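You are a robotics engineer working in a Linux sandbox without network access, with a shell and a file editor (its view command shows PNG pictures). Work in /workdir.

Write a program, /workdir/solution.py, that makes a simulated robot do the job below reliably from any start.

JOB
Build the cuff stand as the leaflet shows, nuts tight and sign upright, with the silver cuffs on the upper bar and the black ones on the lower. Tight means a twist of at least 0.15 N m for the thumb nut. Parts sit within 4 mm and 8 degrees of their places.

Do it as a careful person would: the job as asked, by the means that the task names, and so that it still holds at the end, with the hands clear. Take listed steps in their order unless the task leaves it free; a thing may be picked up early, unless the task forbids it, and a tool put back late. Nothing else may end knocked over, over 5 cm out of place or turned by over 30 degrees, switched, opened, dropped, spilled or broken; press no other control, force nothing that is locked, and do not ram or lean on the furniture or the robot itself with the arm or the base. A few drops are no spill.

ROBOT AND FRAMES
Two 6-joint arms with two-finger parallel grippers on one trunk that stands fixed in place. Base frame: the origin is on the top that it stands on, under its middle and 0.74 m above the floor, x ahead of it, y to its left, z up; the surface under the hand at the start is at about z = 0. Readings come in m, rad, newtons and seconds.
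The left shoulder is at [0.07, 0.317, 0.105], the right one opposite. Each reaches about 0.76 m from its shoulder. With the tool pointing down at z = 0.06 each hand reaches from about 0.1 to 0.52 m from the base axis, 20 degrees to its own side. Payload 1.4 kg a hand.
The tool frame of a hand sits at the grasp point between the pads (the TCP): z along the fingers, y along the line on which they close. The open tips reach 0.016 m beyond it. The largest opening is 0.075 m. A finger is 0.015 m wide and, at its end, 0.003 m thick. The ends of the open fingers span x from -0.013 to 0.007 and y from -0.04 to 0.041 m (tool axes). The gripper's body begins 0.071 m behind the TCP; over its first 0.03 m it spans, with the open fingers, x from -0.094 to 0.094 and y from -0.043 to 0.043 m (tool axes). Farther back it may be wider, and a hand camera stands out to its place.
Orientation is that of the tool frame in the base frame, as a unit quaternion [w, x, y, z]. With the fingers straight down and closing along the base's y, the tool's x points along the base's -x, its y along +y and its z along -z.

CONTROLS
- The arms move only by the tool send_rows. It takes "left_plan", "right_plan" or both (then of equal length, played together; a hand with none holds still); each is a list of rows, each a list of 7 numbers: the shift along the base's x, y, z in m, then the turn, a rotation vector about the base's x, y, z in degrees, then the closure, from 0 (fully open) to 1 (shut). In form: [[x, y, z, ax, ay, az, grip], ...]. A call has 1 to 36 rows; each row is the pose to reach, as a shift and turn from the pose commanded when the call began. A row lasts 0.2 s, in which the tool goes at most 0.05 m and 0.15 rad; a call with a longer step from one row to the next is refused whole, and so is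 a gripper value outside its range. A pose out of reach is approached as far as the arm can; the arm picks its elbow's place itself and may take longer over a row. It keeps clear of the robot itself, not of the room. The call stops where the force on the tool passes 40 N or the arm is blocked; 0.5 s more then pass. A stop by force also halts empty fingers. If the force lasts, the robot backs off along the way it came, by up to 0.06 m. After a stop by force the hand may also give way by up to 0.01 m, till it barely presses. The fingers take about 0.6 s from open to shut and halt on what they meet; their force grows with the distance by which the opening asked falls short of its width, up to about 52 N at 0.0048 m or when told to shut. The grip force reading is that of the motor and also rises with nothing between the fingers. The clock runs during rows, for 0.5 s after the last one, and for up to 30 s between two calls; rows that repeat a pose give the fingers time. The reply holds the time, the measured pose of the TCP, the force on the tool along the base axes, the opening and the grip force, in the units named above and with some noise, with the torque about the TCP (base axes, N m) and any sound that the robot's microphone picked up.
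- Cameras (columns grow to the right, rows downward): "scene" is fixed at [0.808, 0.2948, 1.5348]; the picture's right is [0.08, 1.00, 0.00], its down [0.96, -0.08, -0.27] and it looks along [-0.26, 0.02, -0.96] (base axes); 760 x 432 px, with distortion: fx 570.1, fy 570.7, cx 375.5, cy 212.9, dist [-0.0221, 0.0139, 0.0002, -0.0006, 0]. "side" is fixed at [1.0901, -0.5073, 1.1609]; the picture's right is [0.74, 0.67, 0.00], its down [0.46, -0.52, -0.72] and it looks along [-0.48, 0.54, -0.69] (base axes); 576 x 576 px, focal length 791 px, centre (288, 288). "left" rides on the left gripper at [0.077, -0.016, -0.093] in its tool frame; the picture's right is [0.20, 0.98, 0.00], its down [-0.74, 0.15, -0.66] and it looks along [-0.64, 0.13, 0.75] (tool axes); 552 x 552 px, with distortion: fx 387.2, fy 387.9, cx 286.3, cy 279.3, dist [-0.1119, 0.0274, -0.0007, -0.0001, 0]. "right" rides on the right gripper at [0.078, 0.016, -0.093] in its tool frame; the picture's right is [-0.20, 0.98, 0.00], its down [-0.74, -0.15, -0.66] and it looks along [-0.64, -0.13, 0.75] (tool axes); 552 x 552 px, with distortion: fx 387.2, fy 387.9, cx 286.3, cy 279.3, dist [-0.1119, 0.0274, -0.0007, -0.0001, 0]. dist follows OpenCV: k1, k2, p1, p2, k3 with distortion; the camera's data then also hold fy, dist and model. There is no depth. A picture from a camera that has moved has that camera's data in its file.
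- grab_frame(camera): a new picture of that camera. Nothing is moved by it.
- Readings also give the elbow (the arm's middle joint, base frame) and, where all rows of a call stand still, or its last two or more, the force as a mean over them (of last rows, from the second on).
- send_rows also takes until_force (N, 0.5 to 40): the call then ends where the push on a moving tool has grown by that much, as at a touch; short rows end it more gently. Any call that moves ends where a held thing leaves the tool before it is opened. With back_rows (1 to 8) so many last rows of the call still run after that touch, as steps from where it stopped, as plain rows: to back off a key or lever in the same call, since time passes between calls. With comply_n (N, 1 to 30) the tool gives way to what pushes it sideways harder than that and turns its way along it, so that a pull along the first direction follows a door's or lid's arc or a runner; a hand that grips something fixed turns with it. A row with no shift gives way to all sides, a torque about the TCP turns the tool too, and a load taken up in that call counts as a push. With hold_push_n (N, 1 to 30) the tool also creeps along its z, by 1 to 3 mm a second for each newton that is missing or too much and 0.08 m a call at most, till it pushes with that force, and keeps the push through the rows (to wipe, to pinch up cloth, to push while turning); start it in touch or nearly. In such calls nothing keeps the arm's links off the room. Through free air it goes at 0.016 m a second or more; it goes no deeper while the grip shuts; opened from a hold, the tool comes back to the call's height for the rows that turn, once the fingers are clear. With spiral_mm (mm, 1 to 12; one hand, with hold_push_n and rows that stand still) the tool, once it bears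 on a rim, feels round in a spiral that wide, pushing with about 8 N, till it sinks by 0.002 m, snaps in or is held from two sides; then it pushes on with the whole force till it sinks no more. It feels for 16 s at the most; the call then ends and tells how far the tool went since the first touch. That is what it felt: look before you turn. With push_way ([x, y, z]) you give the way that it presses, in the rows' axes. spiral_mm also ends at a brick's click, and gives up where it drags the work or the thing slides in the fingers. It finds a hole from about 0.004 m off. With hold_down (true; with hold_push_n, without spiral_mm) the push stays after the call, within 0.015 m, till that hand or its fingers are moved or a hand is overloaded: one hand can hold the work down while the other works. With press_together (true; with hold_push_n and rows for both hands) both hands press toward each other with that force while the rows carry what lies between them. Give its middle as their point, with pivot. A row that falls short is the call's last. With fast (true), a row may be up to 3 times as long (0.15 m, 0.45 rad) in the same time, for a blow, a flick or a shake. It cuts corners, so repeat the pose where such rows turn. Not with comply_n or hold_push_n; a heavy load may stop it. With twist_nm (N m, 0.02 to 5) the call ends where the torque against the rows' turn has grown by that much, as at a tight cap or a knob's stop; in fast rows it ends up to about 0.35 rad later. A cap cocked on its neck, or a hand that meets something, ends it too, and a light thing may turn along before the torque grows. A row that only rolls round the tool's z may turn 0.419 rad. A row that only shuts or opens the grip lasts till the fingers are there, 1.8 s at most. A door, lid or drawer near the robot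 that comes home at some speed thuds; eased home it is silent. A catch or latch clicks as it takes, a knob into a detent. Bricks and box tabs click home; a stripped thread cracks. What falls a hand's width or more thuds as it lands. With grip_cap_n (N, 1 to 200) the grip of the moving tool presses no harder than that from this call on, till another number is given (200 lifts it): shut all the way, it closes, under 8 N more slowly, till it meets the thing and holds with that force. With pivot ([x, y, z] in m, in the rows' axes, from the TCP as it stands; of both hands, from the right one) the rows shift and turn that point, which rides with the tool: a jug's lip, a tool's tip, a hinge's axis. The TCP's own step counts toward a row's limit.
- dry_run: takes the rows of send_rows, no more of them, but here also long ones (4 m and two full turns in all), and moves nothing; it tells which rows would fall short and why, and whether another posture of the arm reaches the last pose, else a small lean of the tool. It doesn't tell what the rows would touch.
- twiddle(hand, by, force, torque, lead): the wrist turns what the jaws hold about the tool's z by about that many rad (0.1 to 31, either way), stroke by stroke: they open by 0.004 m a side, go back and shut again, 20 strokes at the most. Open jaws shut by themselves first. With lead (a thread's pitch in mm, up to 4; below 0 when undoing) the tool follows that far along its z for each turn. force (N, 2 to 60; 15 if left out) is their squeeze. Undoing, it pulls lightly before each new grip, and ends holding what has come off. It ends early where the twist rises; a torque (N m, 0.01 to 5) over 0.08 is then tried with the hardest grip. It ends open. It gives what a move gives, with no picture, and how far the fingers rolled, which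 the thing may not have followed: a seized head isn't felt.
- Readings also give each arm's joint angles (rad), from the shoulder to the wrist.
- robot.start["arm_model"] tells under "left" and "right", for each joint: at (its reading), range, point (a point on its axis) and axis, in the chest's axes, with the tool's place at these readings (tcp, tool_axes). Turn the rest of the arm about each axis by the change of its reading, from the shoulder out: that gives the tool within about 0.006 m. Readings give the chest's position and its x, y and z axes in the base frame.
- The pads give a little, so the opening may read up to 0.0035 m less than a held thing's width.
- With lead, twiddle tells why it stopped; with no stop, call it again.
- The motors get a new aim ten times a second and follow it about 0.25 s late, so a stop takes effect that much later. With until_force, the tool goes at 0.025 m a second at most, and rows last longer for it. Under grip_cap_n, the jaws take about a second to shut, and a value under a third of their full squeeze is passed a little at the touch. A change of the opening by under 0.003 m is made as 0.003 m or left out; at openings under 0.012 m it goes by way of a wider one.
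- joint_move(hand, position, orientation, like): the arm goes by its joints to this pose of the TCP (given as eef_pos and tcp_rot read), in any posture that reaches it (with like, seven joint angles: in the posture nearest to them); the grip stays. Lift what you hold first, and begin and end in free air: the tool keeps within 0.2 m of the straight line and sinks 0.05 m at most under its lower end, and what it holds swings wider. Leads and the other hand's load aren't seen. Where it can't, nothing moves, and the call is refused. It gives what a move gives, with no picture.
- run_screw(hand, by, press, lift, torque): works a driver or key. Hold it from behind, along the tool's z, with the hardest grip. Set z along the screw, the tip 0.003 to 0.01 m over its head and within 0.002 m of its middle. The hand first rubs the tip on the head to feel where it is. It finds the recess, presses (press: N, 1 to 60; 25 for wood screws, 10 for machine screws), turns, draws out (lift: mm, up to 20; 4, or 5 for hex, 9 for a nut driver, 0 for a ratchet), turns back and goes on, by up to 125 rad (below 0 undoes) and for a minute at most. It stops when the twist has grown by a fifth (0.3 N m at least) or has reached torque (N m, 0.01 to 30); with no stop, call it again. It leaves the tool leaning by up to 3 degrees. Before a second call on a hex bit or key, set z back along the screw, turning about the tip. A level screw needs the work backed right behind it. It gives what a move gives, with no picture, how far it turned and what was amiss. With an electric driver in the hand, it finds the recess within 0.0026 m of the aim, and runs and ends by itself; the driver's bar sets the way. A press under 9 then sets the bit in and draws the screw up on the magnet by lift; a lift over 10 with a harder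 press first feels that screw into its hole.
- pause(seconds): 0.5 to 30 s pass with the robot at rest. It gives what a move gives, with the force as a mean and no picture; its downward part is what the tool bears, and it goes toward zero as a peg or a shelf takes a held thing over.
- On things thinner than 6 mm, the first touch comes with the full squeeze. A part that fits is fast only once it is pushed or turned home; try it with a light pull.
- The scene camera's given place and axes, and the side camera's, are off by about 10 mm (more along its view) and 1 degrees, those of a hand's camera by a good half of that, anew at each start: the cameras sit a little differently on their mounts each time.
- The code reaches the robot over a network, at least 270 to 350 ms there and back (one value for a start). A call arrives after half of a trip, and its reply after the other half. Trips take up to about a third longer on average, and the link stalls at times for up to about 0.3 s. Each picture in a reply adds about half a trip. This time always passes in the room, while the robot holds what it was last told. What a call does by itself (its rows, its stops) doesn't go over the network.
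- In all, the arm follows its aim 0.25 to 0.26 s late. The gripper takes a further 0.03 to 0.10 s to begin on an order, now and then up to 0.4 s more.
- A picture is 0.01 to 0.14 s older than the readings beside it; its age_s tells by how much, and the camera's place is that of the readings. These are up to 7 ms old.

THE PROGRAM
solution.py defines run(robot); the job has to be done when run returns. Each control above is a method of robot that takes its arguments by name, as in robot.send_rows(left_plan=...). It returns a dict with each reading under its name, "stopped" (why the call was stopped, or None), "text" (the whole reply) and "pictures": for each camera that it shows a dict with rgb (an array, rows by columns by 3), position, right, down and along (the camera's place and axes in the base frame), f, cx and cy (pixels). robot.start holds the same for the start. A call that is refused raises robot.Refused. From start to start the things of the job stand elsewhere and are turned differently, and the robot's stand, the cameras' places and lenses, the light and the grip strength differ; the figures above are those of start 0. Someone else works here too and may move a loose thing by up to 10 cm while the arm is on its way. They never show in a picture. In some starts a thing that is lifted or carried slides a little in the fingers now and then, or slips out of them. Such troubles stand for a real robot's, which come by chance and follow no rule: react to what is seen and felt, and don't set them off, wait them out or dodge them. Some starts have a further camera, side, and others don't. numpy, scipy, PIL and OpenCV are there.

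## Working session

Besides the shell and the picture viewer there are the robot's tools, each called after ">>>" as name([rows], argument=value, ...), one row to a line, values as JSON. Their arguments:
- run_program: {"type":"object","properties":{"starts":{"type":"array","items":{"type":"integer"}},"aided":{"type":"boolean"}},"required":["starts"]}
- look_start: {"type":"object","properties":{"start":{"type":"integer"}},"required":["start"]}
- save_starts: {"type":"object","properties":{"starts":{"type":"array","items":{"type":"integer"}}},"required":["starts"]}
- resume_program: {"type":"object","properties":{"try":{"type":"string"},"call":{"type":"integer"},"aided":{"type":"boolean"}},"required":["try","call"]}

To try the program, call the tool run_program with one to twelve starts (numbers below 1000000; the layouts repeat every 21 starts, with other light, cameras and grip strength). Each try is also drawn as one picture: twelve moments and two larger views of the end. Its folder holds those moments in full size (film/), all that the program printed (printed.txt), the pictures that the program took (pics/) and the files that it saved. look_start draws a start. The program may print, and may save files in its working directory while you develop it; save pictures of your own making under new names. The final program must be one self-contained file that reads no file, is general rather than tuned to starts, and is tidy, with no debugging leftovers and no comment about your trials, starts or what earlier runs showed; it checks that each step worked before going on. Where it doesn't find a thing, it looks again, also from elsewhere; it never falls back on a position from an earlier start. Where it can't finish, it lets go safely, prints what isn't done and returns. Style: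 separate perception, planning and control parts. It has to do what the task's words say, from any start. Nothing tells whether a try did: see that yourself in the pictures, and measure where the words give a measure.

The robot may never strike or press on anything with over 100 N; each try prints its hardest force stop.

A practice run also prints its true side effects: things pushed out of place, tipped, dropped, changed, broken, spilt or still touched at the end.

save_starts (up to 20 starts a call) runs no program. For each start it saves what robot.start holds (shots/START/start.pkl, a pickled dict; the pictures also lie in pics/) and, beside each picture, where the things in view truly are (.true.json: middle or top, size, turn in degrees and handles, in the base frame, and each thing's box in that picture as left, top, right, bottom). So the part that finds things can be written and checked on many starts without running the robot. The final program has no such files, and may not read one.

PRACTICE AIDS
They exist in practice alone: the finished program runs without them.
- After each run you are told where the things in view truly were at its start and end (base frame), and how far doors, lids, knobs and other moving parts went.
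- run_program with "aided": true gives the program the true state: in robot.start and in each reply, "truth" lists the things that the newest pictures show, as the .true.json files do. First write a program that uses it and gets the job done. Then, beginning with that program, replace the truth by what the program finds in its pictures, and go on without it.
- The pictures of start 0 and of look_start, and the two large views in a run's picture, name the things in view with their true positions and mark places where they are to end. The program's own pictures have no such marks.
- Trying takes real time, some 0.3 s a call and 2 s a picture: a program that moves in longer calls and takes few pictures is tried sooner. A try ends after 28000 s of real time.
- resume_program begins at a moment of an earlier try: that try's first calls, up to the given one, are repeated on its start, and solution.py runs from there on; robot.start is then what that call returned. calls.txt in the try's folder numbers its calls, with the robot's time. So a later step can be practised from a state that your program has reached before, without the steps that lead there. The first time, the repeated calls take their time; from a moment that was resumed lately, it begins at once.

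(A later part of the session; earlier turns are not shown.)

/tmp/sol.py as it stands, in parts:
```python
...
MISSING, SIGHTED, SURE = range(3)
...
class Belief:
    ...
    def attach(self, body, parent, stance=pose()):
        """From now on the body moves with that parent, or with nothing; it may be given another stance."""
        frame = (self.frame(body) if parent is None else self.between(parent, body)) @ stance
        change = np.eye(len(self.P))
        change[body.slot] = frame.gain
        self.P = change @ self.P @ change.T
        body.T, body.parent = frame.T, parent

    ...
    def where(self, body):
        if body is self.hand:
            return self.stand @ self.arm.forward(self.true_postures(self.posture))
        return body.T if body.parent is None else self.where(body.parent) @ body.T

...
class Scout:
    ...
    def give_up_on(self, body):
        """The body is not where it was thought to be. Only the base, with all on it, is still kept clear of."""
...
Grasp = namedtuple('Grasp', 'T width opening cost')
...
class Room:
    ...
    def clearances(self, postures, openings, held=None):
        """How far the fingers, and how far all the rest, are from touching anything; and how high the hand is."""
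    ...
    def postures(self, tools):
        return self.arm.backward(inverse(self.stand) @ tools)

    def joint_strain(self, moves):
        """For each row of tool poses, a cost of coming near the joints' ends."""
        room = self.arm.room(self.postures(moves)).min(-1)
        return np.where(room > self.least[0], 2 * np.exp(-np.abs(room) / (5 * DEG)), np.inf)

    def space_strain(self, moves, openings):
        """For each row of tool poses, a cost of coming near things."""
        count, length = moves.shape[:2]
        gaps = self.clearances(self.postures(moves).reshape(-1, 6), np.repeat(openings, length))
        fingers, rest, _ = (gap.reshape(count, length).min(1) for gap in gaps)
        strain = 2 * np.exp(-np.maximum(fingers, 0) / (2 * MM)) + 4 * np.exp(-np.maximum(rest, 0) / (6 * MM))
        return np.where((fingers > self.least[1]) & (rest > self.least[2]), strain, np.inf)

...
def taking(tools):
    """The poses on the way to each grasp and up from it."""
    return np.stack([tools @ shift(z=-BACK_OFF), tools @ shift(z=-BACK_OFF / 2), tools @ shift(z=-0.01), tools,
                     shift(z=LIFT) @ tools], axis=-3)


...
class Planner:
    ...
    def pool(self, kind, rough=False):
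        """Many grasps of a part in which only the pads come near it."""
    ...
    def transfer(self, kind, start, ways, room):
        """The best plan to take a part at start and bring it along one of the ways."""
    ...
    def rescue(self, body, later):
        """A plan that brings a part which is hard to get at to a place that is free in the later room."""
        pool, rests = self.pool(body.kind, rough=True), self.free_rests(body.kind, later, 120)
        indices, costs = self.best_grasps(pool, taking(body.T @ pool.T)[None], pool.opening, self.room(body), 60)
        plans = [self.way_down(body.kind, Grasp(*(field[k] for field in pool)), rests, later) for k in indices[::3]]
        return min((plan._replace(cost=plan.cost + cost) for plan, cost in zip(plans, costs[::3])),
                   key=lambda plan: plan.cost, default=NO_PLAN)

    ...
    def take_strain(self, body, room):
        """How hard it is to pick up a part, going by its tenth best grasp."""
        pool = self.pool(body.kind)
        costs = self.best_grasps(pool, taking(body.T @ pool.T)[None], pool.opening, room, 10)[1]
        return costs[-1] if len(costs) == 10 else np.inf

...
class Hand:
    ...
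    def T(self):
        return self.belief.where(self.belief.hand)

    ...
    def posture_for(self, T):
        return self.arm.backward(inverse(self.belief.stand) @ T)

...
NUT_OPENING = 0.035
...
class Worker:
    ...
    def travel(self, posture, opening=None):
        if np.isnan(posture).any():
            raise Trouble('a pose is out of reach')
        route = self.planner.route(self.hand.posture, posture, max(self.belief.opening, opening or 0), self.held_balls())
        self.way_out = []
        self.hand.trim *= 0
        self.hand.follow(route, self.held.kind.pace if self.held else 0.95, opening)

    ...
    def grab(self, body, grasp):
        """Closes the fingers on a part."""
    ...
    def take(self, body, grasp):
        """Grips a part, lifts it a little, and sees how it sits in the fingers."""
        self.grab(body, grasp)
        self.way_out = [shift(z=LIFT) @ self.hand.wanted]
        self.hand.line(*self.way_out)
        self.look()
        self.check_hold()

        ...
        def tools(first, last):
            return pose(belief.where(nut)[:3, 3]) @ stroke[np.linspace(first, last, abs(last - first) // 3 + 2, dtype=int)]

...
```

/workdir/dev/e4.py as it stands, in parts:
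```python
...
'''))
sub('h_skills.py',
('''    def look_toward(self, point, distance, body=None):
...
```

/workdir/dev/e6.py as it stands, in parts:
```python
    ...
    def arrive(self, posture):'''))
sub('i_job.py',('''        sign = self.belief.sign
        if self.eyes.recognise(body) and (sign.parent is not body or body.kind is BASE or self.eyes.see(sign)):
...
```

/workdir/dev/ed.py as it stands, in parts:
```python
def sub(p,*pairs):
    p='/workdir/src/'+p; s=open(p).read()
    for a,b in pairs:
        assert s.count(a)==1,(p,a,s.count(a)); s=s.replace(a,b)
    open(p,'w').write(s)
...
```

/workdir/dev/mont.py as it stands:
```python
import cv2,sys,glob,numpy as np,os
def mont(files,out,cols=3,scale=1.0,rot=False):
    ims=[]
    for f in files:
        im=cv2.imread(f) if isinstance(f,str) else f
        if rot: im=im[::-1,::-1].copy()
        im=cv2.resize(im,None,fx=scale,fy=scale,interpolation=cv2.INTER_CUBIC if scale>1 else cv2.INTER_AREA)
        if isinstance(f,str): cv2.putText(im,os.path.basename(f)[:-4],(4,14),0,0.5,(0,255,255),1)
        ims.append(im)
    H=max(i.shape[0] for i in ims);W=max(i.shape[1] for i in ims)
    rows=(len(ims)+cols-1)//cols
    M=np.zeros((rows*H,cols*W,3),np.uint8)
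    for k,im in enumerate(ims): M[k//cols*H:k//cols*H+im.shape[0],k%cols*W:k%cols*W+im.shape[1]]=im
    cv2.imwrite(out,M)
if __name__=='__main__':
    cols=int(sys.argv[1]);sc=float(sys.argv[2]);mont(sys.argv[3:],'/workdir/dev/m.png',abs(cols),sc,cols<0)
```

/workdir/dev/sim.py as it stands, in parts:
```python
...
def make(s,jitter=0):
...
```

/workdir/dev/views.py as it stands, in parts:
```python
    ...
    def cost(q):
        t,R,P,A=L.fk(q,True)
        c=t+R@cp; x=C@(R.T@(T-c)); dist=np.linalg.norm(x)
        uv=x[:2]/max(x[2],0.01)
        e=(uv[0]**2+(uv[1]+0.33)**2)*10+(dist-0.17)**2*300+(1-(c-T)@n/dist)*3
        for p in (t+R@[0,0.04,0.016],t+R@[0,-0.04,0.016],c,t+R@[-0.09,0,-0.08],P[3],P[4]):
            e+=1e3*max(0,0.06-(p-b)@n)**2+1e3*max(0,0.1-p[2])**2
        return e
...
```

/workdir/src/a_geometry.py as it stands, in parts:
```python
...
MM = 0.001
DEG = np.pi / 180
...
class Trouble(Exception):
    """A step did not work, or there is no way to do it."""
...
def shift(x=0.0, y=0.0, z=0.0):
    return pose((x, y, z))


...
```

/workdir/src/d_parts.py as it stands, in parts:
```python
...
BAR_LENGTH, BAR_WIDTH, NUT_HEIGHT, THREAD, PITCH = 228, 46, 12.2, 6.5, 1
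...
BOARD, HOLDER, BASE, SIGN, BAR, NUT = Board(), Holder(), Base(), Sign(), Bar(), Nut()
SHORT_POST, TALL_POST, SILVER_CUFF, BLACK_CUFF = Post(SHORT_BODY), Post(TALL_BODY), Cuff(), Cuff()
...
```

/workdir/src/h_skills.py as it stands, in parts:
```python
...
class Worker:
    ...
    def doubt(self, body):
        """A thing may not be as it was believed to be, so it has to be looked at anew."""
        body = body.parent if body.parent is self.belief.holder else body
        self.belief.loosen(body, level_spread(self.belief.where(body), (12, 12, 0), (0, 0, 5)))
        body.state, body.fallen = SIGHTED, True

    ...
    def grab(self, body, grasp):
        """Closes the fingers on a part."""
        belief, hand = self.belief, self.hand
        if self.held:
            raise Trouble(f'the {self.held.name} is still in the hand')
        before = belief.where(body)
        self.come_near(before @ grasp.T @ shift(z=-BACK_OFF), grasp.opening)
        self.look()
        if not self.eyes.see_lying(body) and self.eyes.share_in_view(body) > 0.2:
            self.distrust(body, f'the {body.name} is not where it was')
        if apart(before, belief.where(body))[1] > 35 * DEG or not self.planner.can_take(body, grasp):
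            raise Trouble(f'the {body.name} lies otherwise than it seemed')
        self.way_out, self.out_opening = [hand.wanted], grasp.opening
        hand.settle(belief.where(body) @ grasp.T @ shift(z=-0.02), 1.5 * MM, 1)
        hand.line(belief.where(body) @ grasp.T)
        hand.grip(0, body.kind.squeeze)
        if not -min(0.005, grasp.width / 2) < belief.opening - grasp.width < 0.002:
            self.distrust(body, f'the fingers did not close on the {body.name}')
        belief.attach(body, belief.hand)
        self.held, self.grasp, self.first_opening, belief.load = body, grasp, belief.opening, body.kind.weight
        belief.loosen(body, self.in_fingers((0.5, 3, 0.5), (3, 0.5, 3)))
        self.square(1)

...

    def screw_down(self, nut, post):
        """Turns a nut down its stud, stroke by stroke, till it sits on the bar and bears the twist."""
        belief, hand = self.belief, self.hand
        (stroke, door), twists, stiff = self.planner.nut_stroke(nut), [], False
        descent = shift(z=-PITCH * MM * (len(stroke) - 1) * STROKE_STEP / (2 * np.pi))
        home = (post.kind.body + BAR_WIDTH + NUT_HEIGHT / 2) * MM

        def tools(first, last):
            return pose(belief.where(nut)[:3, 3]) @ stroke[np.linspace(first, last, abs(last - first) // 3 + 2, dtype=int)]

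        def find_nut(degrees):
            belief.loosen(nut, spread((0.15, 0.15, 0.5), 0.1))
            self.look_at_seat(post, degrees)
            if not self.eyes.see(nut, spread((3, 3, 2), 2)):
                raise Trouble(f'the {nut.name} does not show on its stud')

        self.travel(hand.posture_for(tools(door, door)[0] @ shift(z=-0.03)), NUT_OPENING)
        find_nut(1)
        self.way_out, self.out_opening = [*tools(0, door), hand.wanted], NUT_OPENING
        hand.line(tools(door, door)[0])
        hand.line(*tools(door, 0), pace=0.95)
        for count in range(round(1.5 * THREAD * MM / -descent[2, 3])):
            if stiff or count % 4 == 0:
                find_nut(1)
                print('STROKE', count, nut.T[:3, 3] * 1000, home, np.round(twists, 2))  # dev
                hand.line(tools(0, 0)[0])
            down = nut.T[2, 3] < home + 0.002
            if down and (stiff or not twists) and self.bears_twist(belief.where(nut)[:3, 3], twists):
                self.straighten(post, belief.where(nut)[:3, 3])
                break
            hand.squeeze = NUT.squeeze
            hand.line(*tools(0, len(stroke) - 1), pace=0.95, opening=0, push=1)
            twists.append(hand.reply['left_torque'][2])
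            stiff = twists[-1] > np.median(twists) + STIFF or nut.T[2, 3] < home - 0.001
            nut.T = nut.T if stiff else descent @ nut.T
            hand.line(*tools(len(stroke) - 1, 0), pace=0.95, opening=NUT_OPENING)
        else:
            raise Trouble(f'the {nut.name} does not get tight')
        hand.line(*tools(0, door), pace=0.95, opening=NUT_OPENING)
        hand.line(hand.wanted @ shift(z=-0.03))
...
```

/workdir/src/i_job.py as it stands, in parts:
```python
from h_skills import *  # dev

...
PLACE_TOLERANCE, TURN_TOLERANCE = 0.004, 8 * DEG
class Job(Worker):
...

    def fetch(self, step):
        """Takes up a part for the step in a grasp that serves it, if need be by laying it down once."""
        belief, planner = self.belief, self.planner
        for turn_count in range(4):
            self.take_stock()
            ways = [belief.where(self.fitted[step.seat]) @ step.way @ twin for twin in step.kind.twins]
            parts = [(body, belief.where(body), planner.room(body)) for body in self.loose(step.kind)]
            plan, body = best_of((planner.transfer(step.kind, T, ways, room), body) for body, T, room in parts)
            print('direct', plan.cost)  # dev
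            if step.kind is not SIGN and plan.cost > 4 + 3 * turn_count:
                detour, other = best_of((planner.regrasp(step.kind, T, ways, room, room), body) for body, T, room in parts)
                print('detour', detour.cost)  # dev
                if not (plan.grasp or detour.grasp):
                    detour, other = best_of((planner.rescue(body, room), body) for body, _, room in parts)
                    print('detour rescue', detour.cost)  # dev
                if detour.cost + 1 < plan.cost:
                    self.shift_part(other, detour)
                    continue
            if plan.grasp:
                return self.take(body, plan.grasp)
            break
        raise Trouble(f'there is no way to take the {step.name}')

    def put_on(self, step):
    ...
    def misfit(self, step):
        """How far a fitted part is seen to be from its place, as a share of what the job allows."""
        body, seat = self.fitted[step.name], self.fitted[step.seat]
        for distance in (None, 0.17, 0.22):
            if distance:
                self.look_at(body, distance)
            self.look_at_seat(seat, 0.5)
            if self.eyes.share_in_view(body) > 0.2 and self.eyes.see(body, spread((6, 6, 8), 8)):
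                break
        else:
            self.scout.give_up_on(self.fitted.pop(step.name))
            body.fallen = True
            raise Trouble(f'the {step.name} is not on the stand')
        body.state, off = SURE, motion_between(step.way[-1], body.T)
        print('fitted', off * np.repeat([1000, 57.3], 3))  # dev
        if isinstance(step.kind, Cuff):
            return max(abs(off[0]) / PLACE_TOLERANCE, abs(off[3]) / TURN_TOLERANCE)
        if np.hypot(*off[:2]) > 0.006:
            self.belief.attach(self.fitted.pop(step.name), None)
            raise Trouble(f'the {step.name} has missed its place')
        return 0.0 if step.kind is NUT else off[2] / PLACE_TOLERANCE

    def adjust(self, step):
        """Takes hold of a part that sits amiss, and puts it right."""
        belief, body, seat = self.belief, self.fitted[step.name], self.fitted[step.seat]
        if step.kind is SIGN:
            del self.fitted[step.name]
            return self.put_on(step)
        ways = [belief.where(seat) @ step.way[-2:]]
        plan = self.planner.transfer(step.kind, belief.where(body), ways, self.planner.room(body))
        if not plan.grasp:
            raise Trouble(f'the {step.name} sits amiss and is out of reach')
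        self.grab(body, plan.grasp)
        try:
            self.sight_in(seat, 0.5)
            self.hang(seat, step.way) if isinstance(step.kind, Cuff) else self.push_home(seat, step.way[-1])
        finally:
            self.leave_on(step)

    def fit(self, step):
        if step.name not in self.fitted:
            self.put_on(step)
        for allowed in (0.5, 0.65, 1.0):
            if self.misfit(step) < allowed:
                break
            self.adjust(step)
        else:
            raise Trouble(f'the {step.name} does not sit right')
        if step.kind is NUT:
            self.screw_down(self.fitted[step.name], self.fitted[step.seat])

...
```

```bash
cd /workdir && P=runs/050_start209/pics; python3 dev/mont.py 4 0.6 $P/393_left.png $P/395_left.png $P/398_left.png $P/403_left.png $P/405_left.png $P/408_left.png $P/433_left.png $P/483_left.png $P/618_left.png $P/1777_left.png $P/368_left.png $P/375_left.png
```

```text
(no output)
```

View /workdir/dev/m.png

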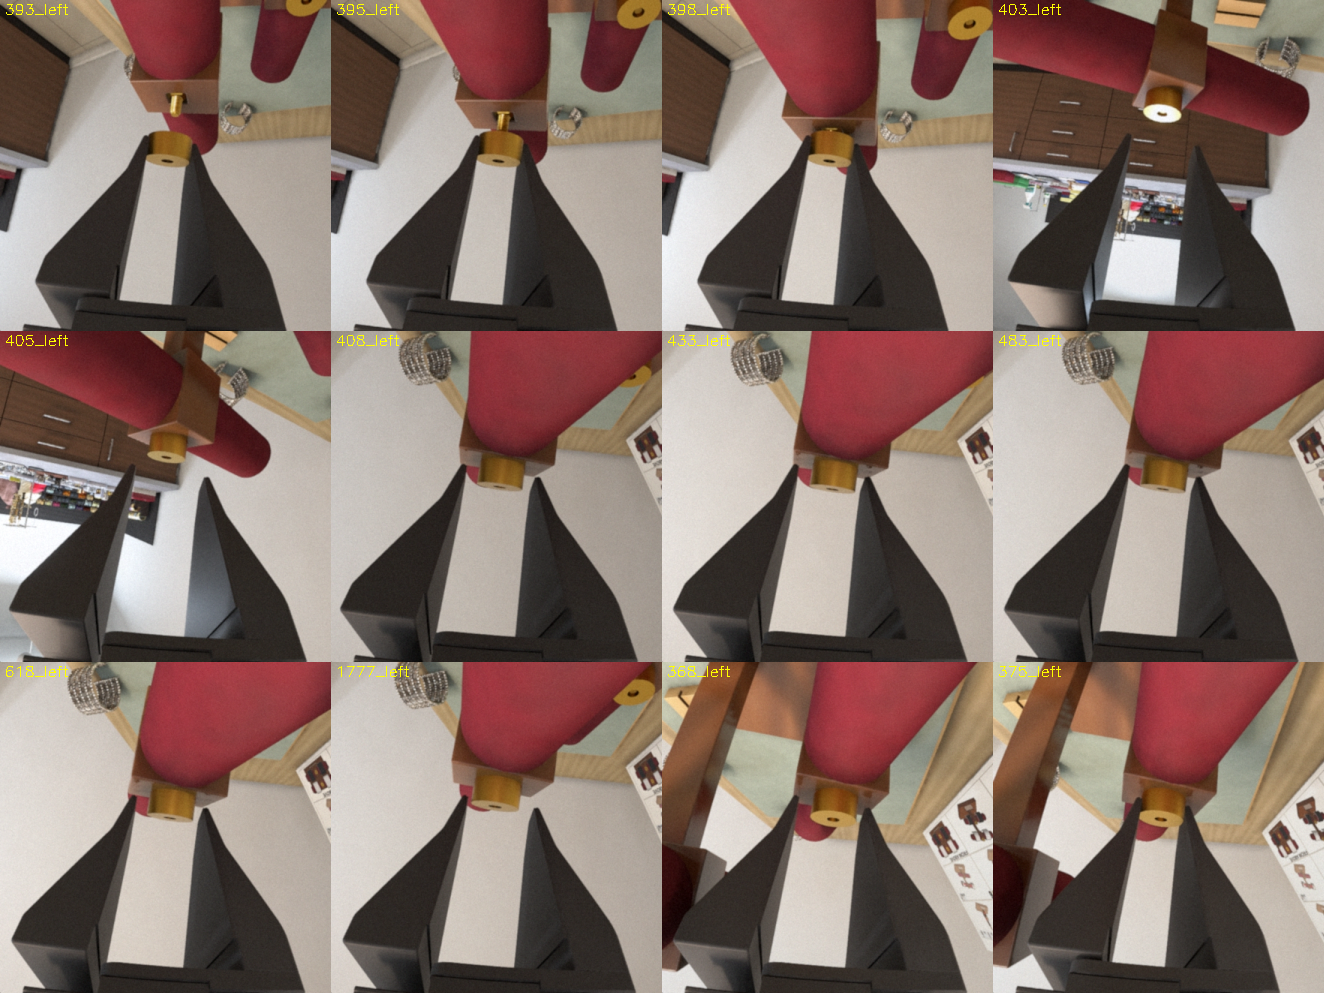

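```bash
cd /workdir && python3 - <<'E'
import glob,re,numpy as np
out=[]
for f in sorted(glob.glob('runs/04[79]_start*/log.txt')):
    L=[l for l in open(f) if l.startswith('STROKE')]
    for l in L:
        m=re.match(r'STROKE (\d+) \[(.*?)\] (\S+)',l); c=int(m[1]); z=float(m[2].split()[2]); home=float(m[3])*1000
        if c<=8: out.append((c,z-home))
out=np.array(out)
for c in (0,4,8): v=out[out[:,0]==c,1]; print(c,len(v),np.sort(v)[:5].round(1),np.sort(v)[-3:].round(1))
E
cat dev/t39.py; sed -n 1,60p dev/sim.py; grep -n "class Body" -A14 src/e_belief.py; sed -n '/^def taking/,/^def view_strain/p' src/f_planning.py; grep -n "^LIFT\|^BACK_OFF\|LIFT.*=" src/f_planning.py | head -3
```

```text
0 48 [5.4 5.4 5.4 5.4 5.5] [6.  6.1 6.1]
4 48 [4.  4.  4.1 4.1 4.1] [4.9 4.9 4.9]
8 48 [2.5 2.5 2.6 2.6 2.7] [3.8 3.8 4. ]
from sim import *
job=make(int(sys.argv[1])); b=job.belief; cnt=[0]
si=job.sight_in
def si2(seat,degrees=.2):
    r=si(seat,degrees)
    if degrees==1: cnt[0]+=1; print('approach',cnt[0]); return cnt[0]%2==0
    return r
job.sight_in=si2
st=job.straighten
def st2(post,c):
    bar=job.bars_on(post)[0]; bar.T=bar.T@turn(Z,-.03); st(post,c); bar.T=bar.T@turn(Z,.03)
job.straighten=st2
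be=job.planner.beside
def be2(T,body,seat):
    R=be(T,body,seat); print('beside',np.round((R-T)[:3,3]*1000)); return R
job.planner.beside=be2
for name,f in job.steps()[:-1]:
    print('@'+name)
    if not job.attempt(name,f): print('FAIL'); break
"""dev only: runs the real job code without physics or pictures, to test the planning. python3 dev/sim.py [-v] layouts..."""
import os; os.environ['OMP_NUM_THREADS']=os.environ['OPENBLAS_NUM_THREADS']='1'
from aid import *
import g_control; g_control.VERBOSE=False
from i_job import *
from p1 import layout,fill
from truth import start
import traceback,io,contextlib
POOLS={}
def make(s,jitter=0):
    class R: pass
    r=R(); r.start=start(s%21); job=Job(r); b=job.belief; h=job.hand; job.planner.pools=POOLS
    rnd=np.random.default_rng(s); b.errors*=0; fill(b,s%21)
    if s>=21:
        job.planner.random=rnd; b.errors[0]=rnd.standard_normal(6)*b.OFFSET_DOUBT; b.foot.T=b.foot.T@shift(*rnd.standard_normal(2)*.006)
        for x in rnd.permutation([x for x in b.stock if x.kind not in(HOLDER,BASE)])[:2]:
            for _ in range(50):
                T=shift(*rnd.uniform(-.07,.07,2))@x.T; c=carry(inverse(b.board.T)@T,x.kind.shape.corners)
                if job.planner.room(x).side_gaps(x.kind,T[None])[0]>.005 and (np.abs(c[:,:2])<[.42,.17]).all(): x.T=T; break
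    b.P*=1e-4
    for x in b.stock: x.state=SIGHTED
    job.t=0; job.pics=0; job.drag=None
    def play(readings,opening=None,push=0.,midway=False):
        q=np.array(readings); job.t+=.2*len(q)+.9
        if (np.minimum(q-b.arm.limits[:,0],b.arm.limits[:,1]-q)<0).any(): raise Trouble('JOINT LIMIT')
        if (b.arm.own_gap(q)<0).any(): raise Trouble('SELF')
        if opening is not None:
            h.asked_opening=opening
            b.opening=opening if opening>0 else job.width
        h.target=b.posture=q[-1]; tight=[x for x in b.things() if x.kind is NUT and x.parent not in(None,b.hand) and apart(b.where(x),h.T)[0]<.03]
        tz=.5 if tight and tight[0].T[2,3]<(tight[0].parent.kind.body+52.2)*MM else .08
        h.reply={'left_torque':[0,0,tz],'time':job.t}
    h.play=play; job.width=.02
    class E:
        def snap(s): job.pics+=1
        def see_fingers(s): pass
        def share_in_view(s,x): return 1.
        def see(s,x,*a,**k): b.P*=1e-4; return True
        see_lying=recognise=see
    job.eyes=E(); job.scout.notice_moves=lambda:None; job.scout.search=lambda *a:None
    grab,cb,sd,db=job.grab,job.carry_base,job.screw_down,job.drag_base
    def grab2(body,grasp): job.width=grasp.width-.001; grab(body,grasp)
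    def cb2(plan): job.width=plan.grasp.width; print('carry',plan.cost); cb(plan)
    def db2(plan): job.width=0; print('carry-drag',plan.cost); db(plan._replace(way=[plan.way[0],plan.way[-1]@pose(-.02*unit((inverse(plan.way[-1])@plan.way[0])[:3,3])*-1)]))
    def sd2(*a): job.width=.023; sd(*a)
    job.grab,job.carry_base,job.screw_down,job.drag_base=grab2,cb2,sd2,db2
    return job
if __name__=='__main__':
  V='-v' in sys.argv
  for s in [int(a) for a in sys.argv[1:] if a!='-v']:
    job=make(s); b=job.belief; t0=time.time(); out=io.StringIO(); res='OK'
    with contextlib.redirect_stdout(out):
        for name,f in job.steps()[:-1]+[('out',job.withdraw)]:
            print('@'+name.replace(' ','_'))
            if not job.attempt(name,f): res='FAIL'; break
    if V: print(out.getvalue())
    W=b.base.T; v=W[:3,3]-b.arm.foot; L=out.getvalue().split('\n')
    log=' '.join(l if not l[-1].isdigit() else ' '.join(l.split()[:-1])+' %.1f'%float(l.split()[-1]) for l in L if l.startswith(('@','direct','detour','aside','carry'))).replace('direct ','').replace('detour ','/')
    for a in('@finding_the_parts ','@placing_the_base ','@making_room ',' @out'): log=log.replace(a,'')
    print(s,res,'| r %.2f brg %.0f rel %.0f'%(np.linalg.norm(v[:2]),heading(v)/DEG,wrap(heading(W[:3,1])-heading(v))/DEG),'%.0fs cpu %.0fs |'%(job.t,time.time()-t0),log,[l[20:60] for l in L if l.startswith('a_geometry.Trouble')] or '',flush=True)
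43:class Body:
44-    """Something with a pose of its own, which is given in its parent's axes or the world's."""
45-    fallen = False
46-
47-    def __init__(self, name, kind, slot):
48-        self.name, self.kind, self.slot = name, kind, slot
49-        self.T = self.parent = self.sighting = None
50-        self.state = MISSING
51-
52-    @property
53-    def placed(self):
54-        return self.T is not None and (self.parent is None or self.parent.slot is None or self.parent.placed)
55-
56-    @property
57-    def balls(self):
def taking(tools):
    """The poses on the way to each grasp and up from it."""
    return np.stack([tools @ shift(z=-BACK_OFF), tools @ shift(z=-BACK_OFF / 2), tools @ shift(z=-0.01), tools,
                     shift(z=LIFT) @ tools], axis=-3)


def leaving(way, grasps):
    """The poses that bring a part along its way with each grasp, and the hand back from its end."""
    tools = np.array(way) @ grasps[..., None, :, :]
    return np.concatenate([tools, tools[..., -1:, :, :] @ shifts(z=[-12, -35])], axis=-3)


def view_strain(kind, grasps):
12:BACK_OFF, LIFT, LET_GO, STROKE_STEP = 0.045, 0.035, 0.009, 6 * DEG
105:                     shift(z=LIFT) @ tools], axis=-3)
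```

```bash
cd /workdir && sed -n '/^class Room/,/^def cheapest/p' src/f_planning.py; sed -n '/^def laying_strain/,/^def imagined/p' src/f_planning.py; sed -n '/def margins/,/def link_balls/p;/^LOW\|^LIMITS\|^RANGES/p' src/b_arm.py | head -30
```

```text
class Room:
    """The things that the arm has to keep clear of. A lenient room is for checking a move that is under way."""

    def __init__(self, belief, placed, lenient=False):
        self.belief, self.arm, self.stand, self.placed = belief, belief.arm, belief.stand, placed
        self.least = (0.0, -1.5 * MM, 1 * MM) if lenient else (2 * DEG, 0.7 * MM, 4 * MM)
        self.solids = [(solid, inverse(T), carry(T, solid.corners).min(0), carry(T, solid.corners).max(0))
                       for shape, T in placed for solid in shape.solids]

    def plus(self, placed):
        return Room(self.belief, self.placed + placed)

    def gaps(self, centres, radii, horizon=0.04):
        """For each set of balls, its least distance from anything, the table included."""
        low, high = (centres - radii[:, None]).min(1) - horizon, (centres + radii[:, None]).max(1) + horizon
        gaps = np.minimum(low[:, 2] + horizon, horizon)
        for solid, back, least, most in self.solids:
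            near = ((low < most) & (high > least)).all(1)
            if near.any():
                gaps[near] = np.minimum(gaps[near], (solid.distance(carry(back, centres[near])) - radii).min(1))
        return gaps

    def side_gaps(self, kind, poses):
        """For a part lying at each pose, its least distance from the things around it."""
        raised = Room(self.belief, [(shape, shift(z=1) @ T) for shape, T in self.placed if shape is not BOARD.shape])
        return raised.gaps(carry(shift(z=1) @ poses, kind.balls[:, :3]), kind.balls[:, 3])

    def clearances(self, postures, openings, held=None):
        """How far the fingers, and how far all the rest, are from touching anything; and how high the hand is."""
        tools = self.stand @ self.arm.forward(postures)
        links, thick = self.arm.link_balls(postures)
        links = carry(self.stand, links)
        riders = PALM_BALLS if held is None else np.vstack([PALM_BALLS, held])
        centres, fingers = carry(tools, riders[:, :3]), carry(tools, opened_fingers(openings))
        outer = slice(len(PALM_BALLS) - 3, None)
        own = np.linalg.norm(centres[:, outer, None] - links[:, None, :14], axis=-1) - riders[outer, 3:] - thick[:14]
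        rest = np.min([self.gaps(centres, riders[:, 3]), self.gaps(links[:, 3:], thick[3:]), own.min((1, 2)) + 0.01,
                       self.arm.own_gap(postures - self.belief.errors[0]) - 3 * MM], axis=0)
        height = np.minimum((centres[..., 2] - riders[:, 3]).min(1), fingers[..., 2].min(1))
        return self.gaps(fingers, FINGER_BALLS[:, 3]), rest, height

    def postures(self, tools):
        return self.arm.backward(inverse(self.stand) @ tools)

    def joint_strain(self, moves):
        """For each row of tool poses, a cost of coming near the joints' ends."""
        room = self.arm.room(self.postures(moves)).min(-1)
        return np.where(room > self.least[0], 2 * np.exp(-np.abs(room) / (5 * DEG)), np.inf)

    def space_strain(self, moves, openings):
        """For each row of tool poses, a cost of coming near things."""
        count, length = moves.shape[:2]
        gaps = self.clearances(self.postures(moves).reshape(-1, 6), np.repeat(openings, length))
        fingers, rest, _ = (gap.reshape(count, length).min(1) for gap in gaps)
        strain = 2 * np.exp(-np.maximum(fingers, 0) / (2 * MM)) + 4 * np.exp(-np.maximum(rest, 0) / (6 * MM))
        return np.where((fingers > self.least[1]) & (rest > self.least[2]), strain, np.inf)

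    def drop_risk(self, poses):
        """How readily a part that slips at each pose would go over the table's front edge, just beyond the board's."""
        beyond = poses[..., 0, 3] - carry(self.belief.board.T, BOARD.shape.corners)[:, 0].max()
        return np.exp(np.minimum(beyond / (0.04 + 0.3 * np.abs(poses[..., 2, 3])), 1)) + poses[..., 2, 3]

    def hides(self, point, eyes):
        """For each eye, whether something stands between it and the point."""
        line = point + (eyes - point)[:, None] * np.linspace(0.25, 0.9, 14)[:, None]
        return self.gaps(line, np.zeros(14)) < 0.006


def cheapest(floors, extra, enough=12, batch=60):
def laying_strain(kind, grasps, openings, lyings):
    """For each grasp, the cost of the best of the lyings in which the hand comes from above and clears the table."""
    balls = np.concatenate([opened_fingers(openings), np.tile(PALM_BALLS[:, :3], (len(grasps), 1, 1))], axis=1)
    balls, radii = carry(grasps, balls), np.r_[FINGER_BALLS[:, 3], PALM_BALLS[:, 3] + 5 * MM]
    costs = np.full(len(grasps), np.inf)
    for lying, penalty in lyings:
        for up in np.unique(np.round([(lying @ twin)[2] for twin in kind.twins], 5), axis=0):
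            clear = ((balls @ up[:3] + up[3] - radii).min(1) > 1.5 * MM) & (grasps[:, :3, 2] @ up[:3] < -0.3)
            costs[clear] = np.minimum(costs[clear], penalty)
    return costs


def imagined(base):
```

```bash
cd /workdir/dev && cat ed.py | head -20 && python3 - <<'E'
from ed import *
sub('e_belief',
("""    fallen = False

    def __init__(self, name, kind, slot):""","""    fallen = doubted = False
    wound = 0.0  # how far a nut has been turned down its stud

    def __init__(self, name, kind, slot):"""))
sub('h_skills',
('''        """A thing may not be as it was believed to be, so it has to be looked at anew."""
        body = body.parent if body.parent is self.belief.holder else body
''','''        """A thing may not be as it was believed to be. It is looked at anew; if that did not help, searched for."""
        body = body.parent if body.parent is self.belief.holder else body
        body.doubted = not body.doubted
        if not body.doubted and body.parent is None and body is not self.belief.base:
            return self.scout.give_up_on(body)
'''),
('''        belief.attach(body, belief.hand)
        self.held, self.grasp, self.first_opening, belief.load = body, grasp, belief.opening, body.kind.weight
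''','''        belief.attach(body, belief.hand)
        body.doubted = False
        self.held, self.grasp, self.first_opening, belief.load = body, grasp, belief.opening, body.kind.weight
'''),
('''    def screw_down(self, nut, post):
''','''    def off_thread(self, nut):
        """Whether a nut sits lower on its stud than its turns can have brought it."""
        return nut.T[2, 3] + nut.wound < (nut.parent.kind.body + BAR_WIDTH + NUT_HEIGHT / 2 + THREAD - 4) * MM

    def screw_down(self, nut, post):
'''),
('''                raise Trouble(f'the {nut.name} does not show on its stud')
''','''                raise Trouble(f'the {nut.name} does not show on its stud')
            if self.off_thread(nut):
                raise Trouble(f'the {nut.name} has not caught the thread')
'''),
('''        self.travel(hand.posture_for(tools(door, door)[0] @ shift(z=-0.03)), NUT_OPENING)
''','''        self.travel(hand.posture_for(tools(door, door)[0] @ shift(z=-0.03)), NUT_OPENING)
'''),
('''            hand.squeeze = NUT.squeeze
''','''            hand.squeeze, nut.wound = NUT.squeeze, nut.wound - descent[2, 3]
'''))
sub('i_job',
("        return 0.0 if step.kind is NUT else off[2] / PLACE_TOLERANCE\n","        return 2.0 * self.off_thread(body) if step.kind is NUT else off[2] / PLACE_TOLERANCE\n"),
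('''            return self.put_on(step)
        ways = [belief.where(seat) @ step.way[-2:]]
        plan = self.planner.transfer(step.kind, belief.where(body), ways, self.planner.room(body))
        if not plan.grasp:
            raise Trouble(f'the {step.name} sits amiss and is out of reach')
        self.grab(body, plan.grasp)
''','''            return self.put_on(step)
        ways = self.ways_for(step) if step.kind is NUT else [belief.where(seat) @ step.way[-2:]]
        plan = self.planner.transfer(step.kind, belief.where(body), ways, self.planner.room(body))
        if not plan.grasp:
            raise Trouble(f'the {step.name} sits amiss and is out of reach')
        if step.kind is NUT:
            self.take(body, plan.grasp)
            return self.put_on(step)
        self.grab(body, plan.grasp)
'''),
('''    def fetch(self, step):
''','''    def ways_for(self, step):
        return [self.belief.where(self.fitted[step.seat]) @ step.way @ twin for twin in step.kind.twins]

    def fetch(self, step):
'''),
("""            ways = [belief.where(self.fitted[step.seat]) @ step.way @ twin for twin in step.kind.twins]
""","""            ways = self.ways_for(step)
"""),
('''        if step.name not in self.fitted:
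            self.put_on(step)
''','''        if step.name in self.fitted and self.fitted[step.name].parent is not self.fitted[step.seat]:
            del self.fitted[step.name]
        if step.name not in self.fitted:
            self.put_on(step)
'''))
E
cat > t40.py <<'E'
from sim import *
for seed in [int(a) for a in sys.argv[1:]]:
    job=make(1); b=job.belief; P=job.planner; rnd=np.random.default_rng(seed); P.random=rnd
    if seed: b.errors[0]=rnd.standard_normal(6)*b.OFFSET_DOUBT; b.foot.T=b.foot.T@shift(*rnd.standard_normal(2)*.007)
    for x in b.stock: x.state=SURE
    C=[x for x in b.stock if x.kind is SILVER_CUFF]
    out=[]
    for x in C:
        room=P.room(x); pool=P.pool(x.kind,True); mv=taking(x.T@pool.T); js=np.isfinite(room.joint_strain(mv)); ss=np.isfinite(room.space_strain(mv[js],pool.opening[js])) if js.any() else js[:0]
        out.append('%s pool %d joint %d space %d strain %.1f rescue %.1f'%(x.T[:2,3].round(3),len(js),js.sum(),ss.sum(),P.take_strain(x,room),P.rescue(x,room).cost))
    print(seed,(b.foot.T[:2,3]*1000).round(),(b.errors[0]/DEG).round(1),*out,sep=' | ',flush=True)
E
time python3 t40.py 0 1 2 3 4 5 6 7
```

```text
def sub(p,*pairs):
    p='/workdir/src/'+p; s=open(p).read()
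    for a,b in pairs:
        assert s.count(a)==1,(p,a,s.count(a)); s=s.replace(a,b)
    open(p,'w').write(s)
def between(p,a,b,new):
    p='/workdir/src/'+p; s=open(p).read(); assert s.count(a)==1,(p,a,s.count(a)); i=s.index(a); j=s.index(b,i+1) if b else len(s)
    open(p,'w').write(s[:i]+new+s[j:])
0 | [ 60. 300.] | [0. 0. 0. 0. 0. 0.] | [0.43 0.78] pool 11556 joint 1101 space 2 strain inf rescue 4.0 | [0.53 0.77] pool 11556 joint 454 space 3 strain inf rescue 3.9
1 | [ 56. 304.] | [ 0.5  1.2  0.5 -3.3  2.3  1.1] | [0.43 0.78] pool 11556 joint 1103 space 0 strain inf rescue inf | [0.53 0.77] pool 11556 joint 452 space 1 strain inf rescue 4.2
2 | [ 58. 305.] | [ 0.3 -0.8 -0.6 -6.1  4.5  2.9] | [0.43 0.78] pool 11556 joint 1136 space 0 strain inf rescue inf | [0.53 0.77] pool 11556 joint 454 space 0 strain inf rescue inf
3 | [ 46. 298.] | [ 3.1 -3.8  0.6 -1.4 -1.1 -0.5] | [0.43 0.78] pool 11556 joint 978 space 0 strain inf rescue inf | [0.53 0.77] pool 11556 joint 449 space 0 strain inf rescue inf
4 | [ 56. 301.] | [-1.  -0.3  2.5  1.6 -4.1 -0. ] | [0.43 0.78] pool 11556 joint 1051 space 1 strain inf rescue 5.3 | [0.53 0.77] pool 11556 joint 451 space 1 strain inf rescue 4.2
5 | [ 56. 295.] | [-1.2 -2.  -0.4  1.1  2.8  0.3] | [0.43 0.78] pool 11556 joint 1001 space 2 strain inf rescue 4.0 | [0.53 0.77] pool 11556 joint 451 space 3 strain inf rescue 3.0
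6 | [ 64. 310.] | [ 1.6  2.7 -3.8 -0.3  2.5  3.4] | [0.43 0.78] pool 11556 joint 1211 space 0 strain inf rescue inf | [0.53 0.77] pool 11556 joint 464 space 1 strain inf rescue 4.0
7 | [ 60. 309.] | [ 0.   0.4 -0.4 -2.2 -1.1 -2.5] | [0.43 0.78] pool 11556 joint 1180 space 0 strain inf rescue inf | [0.53 0.77] pool 11556 joint 463 space 0 strain inf rescue infTraceback (most recent call last):
  File "<stdin>", line 2, in <module>
  File "/workdir/dev/ed.py", line 2, in sub
    p='/workdir/src/'+p; s=open(p).read()
                           ~~~~^^^
FileNotFoundError: [Errno 2] No such file or directory: '/workdir/src/e_belief'

real	0m31.796s
user	0m29.094s
sys	0m1.989s
```

```bash
cd /workdir/dev && python3 - <<'E'
from ed import *
sub('e_belief.py',
("""    fallen = False

    def __init__(self, name, kind, slot):""","""    fallen = doubted = False
    wound = 0.0  # how far a nut has been turned down its stud

    def __init__(self, name, kind, slot):"""))
sub('h_skills.py',
('''        """A thing may not be as it was believed to be, so it has to be looked at anew."""
        body = body.parent if body.parent is self.belief.holder else body
''','''        """A thing may not be as it was believed to be. It is looked at anew; if that did not help, searched for."""
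        body = body.parent if body.parent is self.belief.holder else body
        body.doubted = not body.doubted
        if not body.doubted and body.parent is None and body is not self.belief.base:
            return self.scout.give_up_on(body)
'''),
('''        belief.attach(body, belief.hand)
        self.held, self.grasp, self.first_opening, belief.load = body, grasp, belief.opening, body.kind.weight
''','''        belief.attach(body, belief.hand)
        body.doubted = False
        self.held, self.grasp, self.first_opening, belief.load = body, grasp, belief.opening, body.kind.weight
'''),
('''    def screw_down(self, nut, post):
''','''    def off_thread(self, nut):
        """Whether a nut sits lower on its stud than its turns can have brought it."""
        return nut.T[2, 3] + nut.wound < (nut.parent.kind.body + BAR_WIDTH + NUT_HEIGHT / 2 + THREAD - 4) * MM

    def screw_down(self, nut, post):
'''),
('''                raise Trouble(f'the {nut.name} does not show on its stud')
''','''                raise Trouble(f'the {nut.name} does not show on its stud')
            if self.off_thread(nut):
                raise Trouble(f'the {nut.name} has not caught the thread')
'''),
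('''            hand.squeeze = NUT.squeeze
''','''            hand.squeeze, nut.wound = NUT.squeeze, nut.wound - descent[2, 3]
'''))
sub('i_job.py',
("        return 0.0 if step.kind is NUT else off[2] / PLACE_TOLERANCE\n","        return 2.0 * self.off_thread(body) if step.kind is NUT else off[2] / PLACE_TOLERANCE\n"),
('''            return self.put_on(step)
        ways = [belief.where(seat) @ step.way[-2:]]
        plan = self.planner.transfer(step.kind, belief.where(body), ways, self.planner.room(body))
        if not plan.grasp:
            raise Trouble(f'the {step.name} sits amiss and is out of reach')
        self.grab(body, plan.grasp)
''','''            return self.put_on(step)
        ways = self.ways_for(step) if step.kind is NUT else [belief.where(seat) @ step.way[-2:]]
        plan = self.planner.transfer(step.kind, belief.where(body), ways, self.planner.room(body))
        if not plan.grasp:
            raise Trouble(f'the {step.name} sits amiss and is out of reach')
        if step.kind is NUT:
            self.take(body, plan.grasp)
            return self.put_on(step)
        self.grab(body, plan.grasp)
'''),
('''    def fetch(self, step):
''','''    def ways_for(self, step):
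        return [self.belief.where(self.fitted[step.seat]) @ step.way @ twin for twin in step.kind.twins]

    def fetch(self, step):
'''),
("""            ways = [belief.where(self.fitted[step.seat]) @ step.way @ twin for twin in step.kind.twins]
""","""            ways = self.ways_for(step)
"""),
('''        if step.name not in self.fitted:
            self.put_on(step)
''','''        if step.name in self.fitted and self.fitted[step.name].parent is not self.fitted[step.seat]:
            del self.fitted[step.name]
        if step.name not in self.fitted:
            self.put_on(step)
'''))
E
cat > t41.py <<'E'
from sim import *
seed=int(sys.argv[1])
job=make(1); b=job.belief; P=job.planner; rnd=np.random.default_rng(seed); P.random=rnd
if seed: b.errors[0]=rnd.standard_normal(6)*b.OFFSET_DOUBT; b.foot.T=b.foot.T@shift(*rnd.standard_normal(2)*.007)
for x in b.stock: x.state=SURE
C=[x for x in b.stock if x.kind is SILVER_CUFF]
t0=time.time(); pools=[]
for i in range(10): P.pools.pop((SILVER_CUFF,True),None); pools.append(P.pool(SILVER_CUFF,True))
print('pool time',(time.time()-t0)/10)
pool=Grasp(*(np.concatenate(f) for f in zip(*pools)))
for x in C:
  for name,room in (('all',P.room(x)),('alone',P.room(*C))):
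    mv=taking(x.T@pool.T); js=np.isfinite(room.joint_strain(mv))&(mv[:,3,2,2]<-.1); k=np.flatnonzero(js)
    ss=room.space_strain(mv[k],pool.opening[k]); ok=k[np.isfinite(ss)]
    print(x.T[:2,3].round(3),name,len(k),'ok',len(ok),'rims',(pool.width[ok]<.05).sum(),'tilts',np.sort(np.degrees(np.arccos(-mv[ok,3,2,2]))).round()[::max(1,len(ok)//8)],'open',np.unique((pool.opening[ok]*1000).round(),return_counts=True),'strain',np.sort(ss)[:5].round(1), 'cost',np.sort(pool.cost[ok])[:5].round(1))
E
python3 t41.py 2; python3 t41.py 3
```

```text
pool time 0.9188553094863892
[0.43 0.78] all 10690 ok 2 rims 0 tilts [41. 43.] open (array([74., 75.]), array([1, 1])) strain [3.2 3.3 inf inf inf] cost [2.3 2.4]
[0.43 0.78] alone 10690 ok 3 rims 0 tilts [41. 43. 44.] open (array([74., 75.]), array([1, 2])) strain [3.  3.2 3.3 inf inf] cost [1.1 2.3 2.4]
[0.53 0.77] all 4084 ok 18 rims 0 tilts [52. 52. 53. 53. 54. 55. 55. 56. 56.] open (array([74., 75.]), array([ 7, 11])) strain [1.6 1.9 1.9 2.  2.1] cost [0.4 0.4 0.4 0.5 0.5]
[0.53 0.77] alone 4084 ok 18 rims 0 tilts [52. 52. 53. 53. 54. 55. 55. 56. 56.] open (array([74., 75.]), array([ 7, 11])) strain [1.6 1.9 1.9 2.  2.1] cost [0.4 0.4 0.4 0.5 0.5]
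pool time 0.9417440176010132
[0.43 0.78] all 9203 ok 1 rims 0 tilts [43.] open (array([74.]), array([1])) strain [ 3. inf inf inf inf] cost [2.4]
[0.43 0.78] alone 9203 ok 1 rims 0 tilts [43.] open (array([74.]), array([1])) strain [ 3. inf inf inf inf] cost [2.4]
[0.53 0.77] all 3767 ok 14 rims 0 tilts [54. 54. 54. 54. 55. 55. 55. 55. 55. 56. 56. 56. 56. 56.] open (array([74., 75.]), array([ 2, 12])) strain [1.8 1.9 1.9 2.  2.1] cost [0.4 0.4 0.6 0.7 1.8]
[0.53 0.77] alone 3767 ok 14 rims 0 tilts [54. 54. 54. 54. 55. 55. 55. 55. 55. 56. 56. 56. 56. 56.] open (array([74., 75.]), array([ 2, 12])) strain [1.8 1.9 1.9 2.  2.1] cost [0.4 0.4 0.6 0.7 1.8]
```

```bash
cd /workdir/dev && cat > t42.py <<'E'
from sim import *
seed=int(sys.argv[1])
job=make(1); b=job.belief; P=job.planner; rnd=np.random.default_rng(seed); P.random=rnd
if seed: b.errors[0]=rnd.standard_normal(6)*b.OFFSET_DOUBT; b.foot.T=b.foot.T@shift(*rnd.standard_normal(2)*.007)
for x in b.stock: x.state=SURE
C=[x for x in b.stock if x.kind is SILVER_CUFF]
pool=P.pool(SILVER_CUFF,True); print('rims in pool',(pool.width<.05).sum())
for x in C:
    print(x.T.round(3))
    room=P.room(x); mv=taking(x.T@pool.T); js=np.isfinite(room.joint_strain(mv))&(mv[:,3,2,2]<-.1)
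    for nm,sel in (('rims',pool.width<.05),('across',pool.width>.05)):
        k=np.flatnonzero(js&sel); print(nm,len(k))
        if not len(k): continue
        f,r,_=(g.reshape(len(k),5) for g in room.clearances(room.postures(mv[k]).reshape(-1,6),np.repeat(pool.opening[k],5)))
        m=np.minimum(f.min(1)-.0007,r.min(1)-.004)
        for i in np.argsort(-m)[:5]:
            T=mv[k[i],3]; q=room.postures(T)
            print('  tilt %.0f'%np.degrees(np.arccos(-T[2,2])),'xz %.2f yz %.2f'%(T[2,0],T[2,1]),'z %.3f'%T[2,3],'fingers',(f[i]*1000).round(1),'rest',(r[i]*1000).round(1),'q',(q/DEG).round())
E
python3 t42.py 2; sed -n '/def room/,/^def hand_shape/p' ../src/b_arm.py; sed -n '/def fixtures/,/def place/p' ../src/e_belief.py
```

```text
rims in pool 3651
[[ 0.72  0.69  0.    0.43]
 [-0.69  0.72  0.    0.78]
 [ 0.    0.    1.    0.04]
 [ 0.    0.    0.    1.  ]]
rims 364
  tilt 64 xz -0.90 yz 0.00 z 0.056 fingers [40.  40.  39.  34.5 40. ] rest [ 0.9  2.3  2.6 -0.1  4.5] q [-54.  33. 100. -16.  83.  -4.]
  tilt 64 xz -0.90 yz 0.00 z 0.058 fingers [40.  40.  40.  36.1 40. ] rest [ 1.7  4.   2.3 -0.1  4.2] q [-54.  33.  99. -16.  83.  -4.]
  tilt 62 xz -0.88 yz 0.00 z 0.061 fingers [40.  40.  40.  38.4 40. ] rest [ 9.2  5.6  2.1 -0.3  3.6] q [-54.  34.  97. -12.  83.  -4.]
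  tilt 59 xz -0.86 yz 0.00 z 0.051 fingers [40.  40.  33.8 28.6 40. ] rest [ 9.   4.2  1.8 -0.6  3.1] q [-54.  34.  96.  -8.  83.  -4.]
  tilt 61 xz -0.88 yz 0.00 z 0.059 fingers [40.  40.  40.  36.5 40. ] rest [10.5  5.   1.6 -0.7  2.9] q [-54.  34.  96. -11.  83.  -4.]
across 706
  tilt 64 xz -0.72 yz -0.53 z 0.042 fingers [20.1 10.2  4.6  0.2 35.2] rest [11.8  8.   5.6  3.5  2.6] q [-39.  64.  41.  55. 152. 103.]
  tilt 37 xz 0.27 yz 0.54 z 0.043 fingers [35.2 17.2  7.2 -0.8 34.2] rest [12.7  7.9  5.1  2.9  3.6] q [-43.  53.  58.  37. 110. -87.]
  tilt 41 xz 0.38 yz 0.54 z 0.043 fingers [33.  16.   6.6 -0.9 34.1] rest [12.9  7.9  4.9  2.5  3.2] q [-41.  57.  54.  38. 119. -85.]
  tilt 38 xz 0.14 yz 0.60 z 0.045 fingers [34.4 16.6  6.8 -1.1 33.9] rest [13.7  8.4  5.5  3.1  4.8] q [-46.  47.  70.  26. 100. -90.]
  tilt 39 xz 0.34 yz 0.52 z 0.042 fingers [34.  16.4  6.7 -1.2 33.8] rest [12.   7.1  4.3  2.   2.5] q [-42.  57.  54.  40. 116. -86.]
[[-0.78  0.63  0.    0.53]
 [-0.63 -0.78  0.    0.77]
 [ 0.    0.    1.    0.04]
 [ 0.    0.    0.    1.  ]]
rims 0
across 411
  tilt 56 xz -0.71 yz 0.44 z 0.042 fingers [23.6 15.   8.   2.5 37.5] rest [18.1 12.6  9.5  4.8  8.1] q [-40.  55.  59.  11. 105. -21.]
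  tilt 52 xz -0.65 yz 0.44 z 0.041 fingers [24.4 15.7  7.9  1.7 36.7] rest [16.1 10.7  7.5  4.9  4.8] q [-39.  60.  48.  23. 107. -20.]
  tilt 53 xz -0.67 yz 0.44 z 0.042 fingers [27.2 15.6  8.2  2.2 37.2] rest [15.7 10.1  6.9  4.2  4.3] q [-39.  60.  48.  21. 107. -20.]
  tilt 52 xz -0.60 yz 0.51 z 0.043 fingers [28.4 14.6  6.9  0.8 35.8] rest [17.5 11.9  8.6  5.7  4.9] q [-38.  63.  42.  27. 112. -22.]
  tilt 52 xz -0.68 yz 0.40 z 0.043 fingers [25.2 18.5 10.9  4.7 39.7] rest [15.1  9.6  6.5  3.8  3.8] q [-40.  59.  48.  22. 105. -19.]
    def room(self, q):
        """Least distance of any joint from the end of its useful range (rad); negative if beyond."""
        low = np.maximum(self.limits[:, 0], [-1.9, -0.85, 0.42, -1.5, 0.25, -3])
        high = np.minimum(self.limits[:, 1], [1.3, 2.0, 2.75, 2.0, 2.89, 3])
        return np.nan_to_num(np.minimum(q - low, high - q).min(-1), nan=-1.0)

    def link_balls(self, q):
        """Centres and radii of balls that cover the upper arm, the forearm and the wrist."""
        _, (shoulder, elbow, knuckle, bend, centre, side, up) = self.chain(q)
        balls = [(shoulder + s * (elbow - shoulder), 0.04) for s in np.linspace(0, 1, 7)]
        balls += [(knuckle + s * (bend - knuckle), 0.038) for s in np.linspace(0, 1, 7)]
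        balls += [(bend + k * 0.025 * side, 0.04) for k in (-1, 1)]
        balls += [(centre + 0.06 * up, 0.042), ((centre + bend) / 2 + 0.045 * up, 0.04)]
        return np.stack([b[0] for b in balls], axis=-2), np.array([b[1] for b in balls])

    def own_gap(self, q):
        """How far the hand is from the arm's foot and upper arm."""
        links, thick = self.link_balls(q)
        centres, radii = carry(self.forward(q), HAND_BALLS[:, :3]), HAND_BALLS[:, 3]
        upper = np.linalg.norm(centres[..., None, :] - links[..., None, :7, :], axis=-1) - thick[:7]
        return (np.minimum(upper.min(-1), FOOT.distance(centres - self.foot)) - radii).min(-1)


FINGER_SECTIONS = [(15.4, -6, 2.8), (0, -16.7, 5.0), (-13, -28.5, 7.6), (-34, -48, 16), (-47, -68, 21),
                   (-55, -94, 24), (-71, -94, 24)]
FINGER_FRONT = 7.3
FINGER_OUTLINE = [(7.54, 19.77, -42.93), (7.15, 7.57, -12.83), (7.0, 2.78, 15.02), (6.45, -0.06, 14.21),
                  (-4.03, -0.02, 14.27), (-16.54, -0.06, 0.16), (-47.84, 2.08, -34.42)]


def hand_shape(opening):
    def fixtures(self):
        """Shapes and poses of what is to be kept clear of besides: the leaflet behind the board, and the robot."""
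        placed = [(TRUNK, pose()), (FOOT_PLATE, pose(self.arm.foot)), (OTHER_ARM, self.other_hand)]
        if self.board.T is not None:
            corners = carry(self.board.T, BOARD.shape.corners)
            rear, edge = corners[:, 0].min(), max(corners[:, 1].mean() + 0.03, self.arm.foot[1] + 0.1)
            placed.append((LEAFLET_CORNER, shift(rear - 0.01, edge + 0.3) @ turn(Y, -27 * DEG)))
        return placed

    def place(self, body, T, covariance, parent=None, state=SURE):
```

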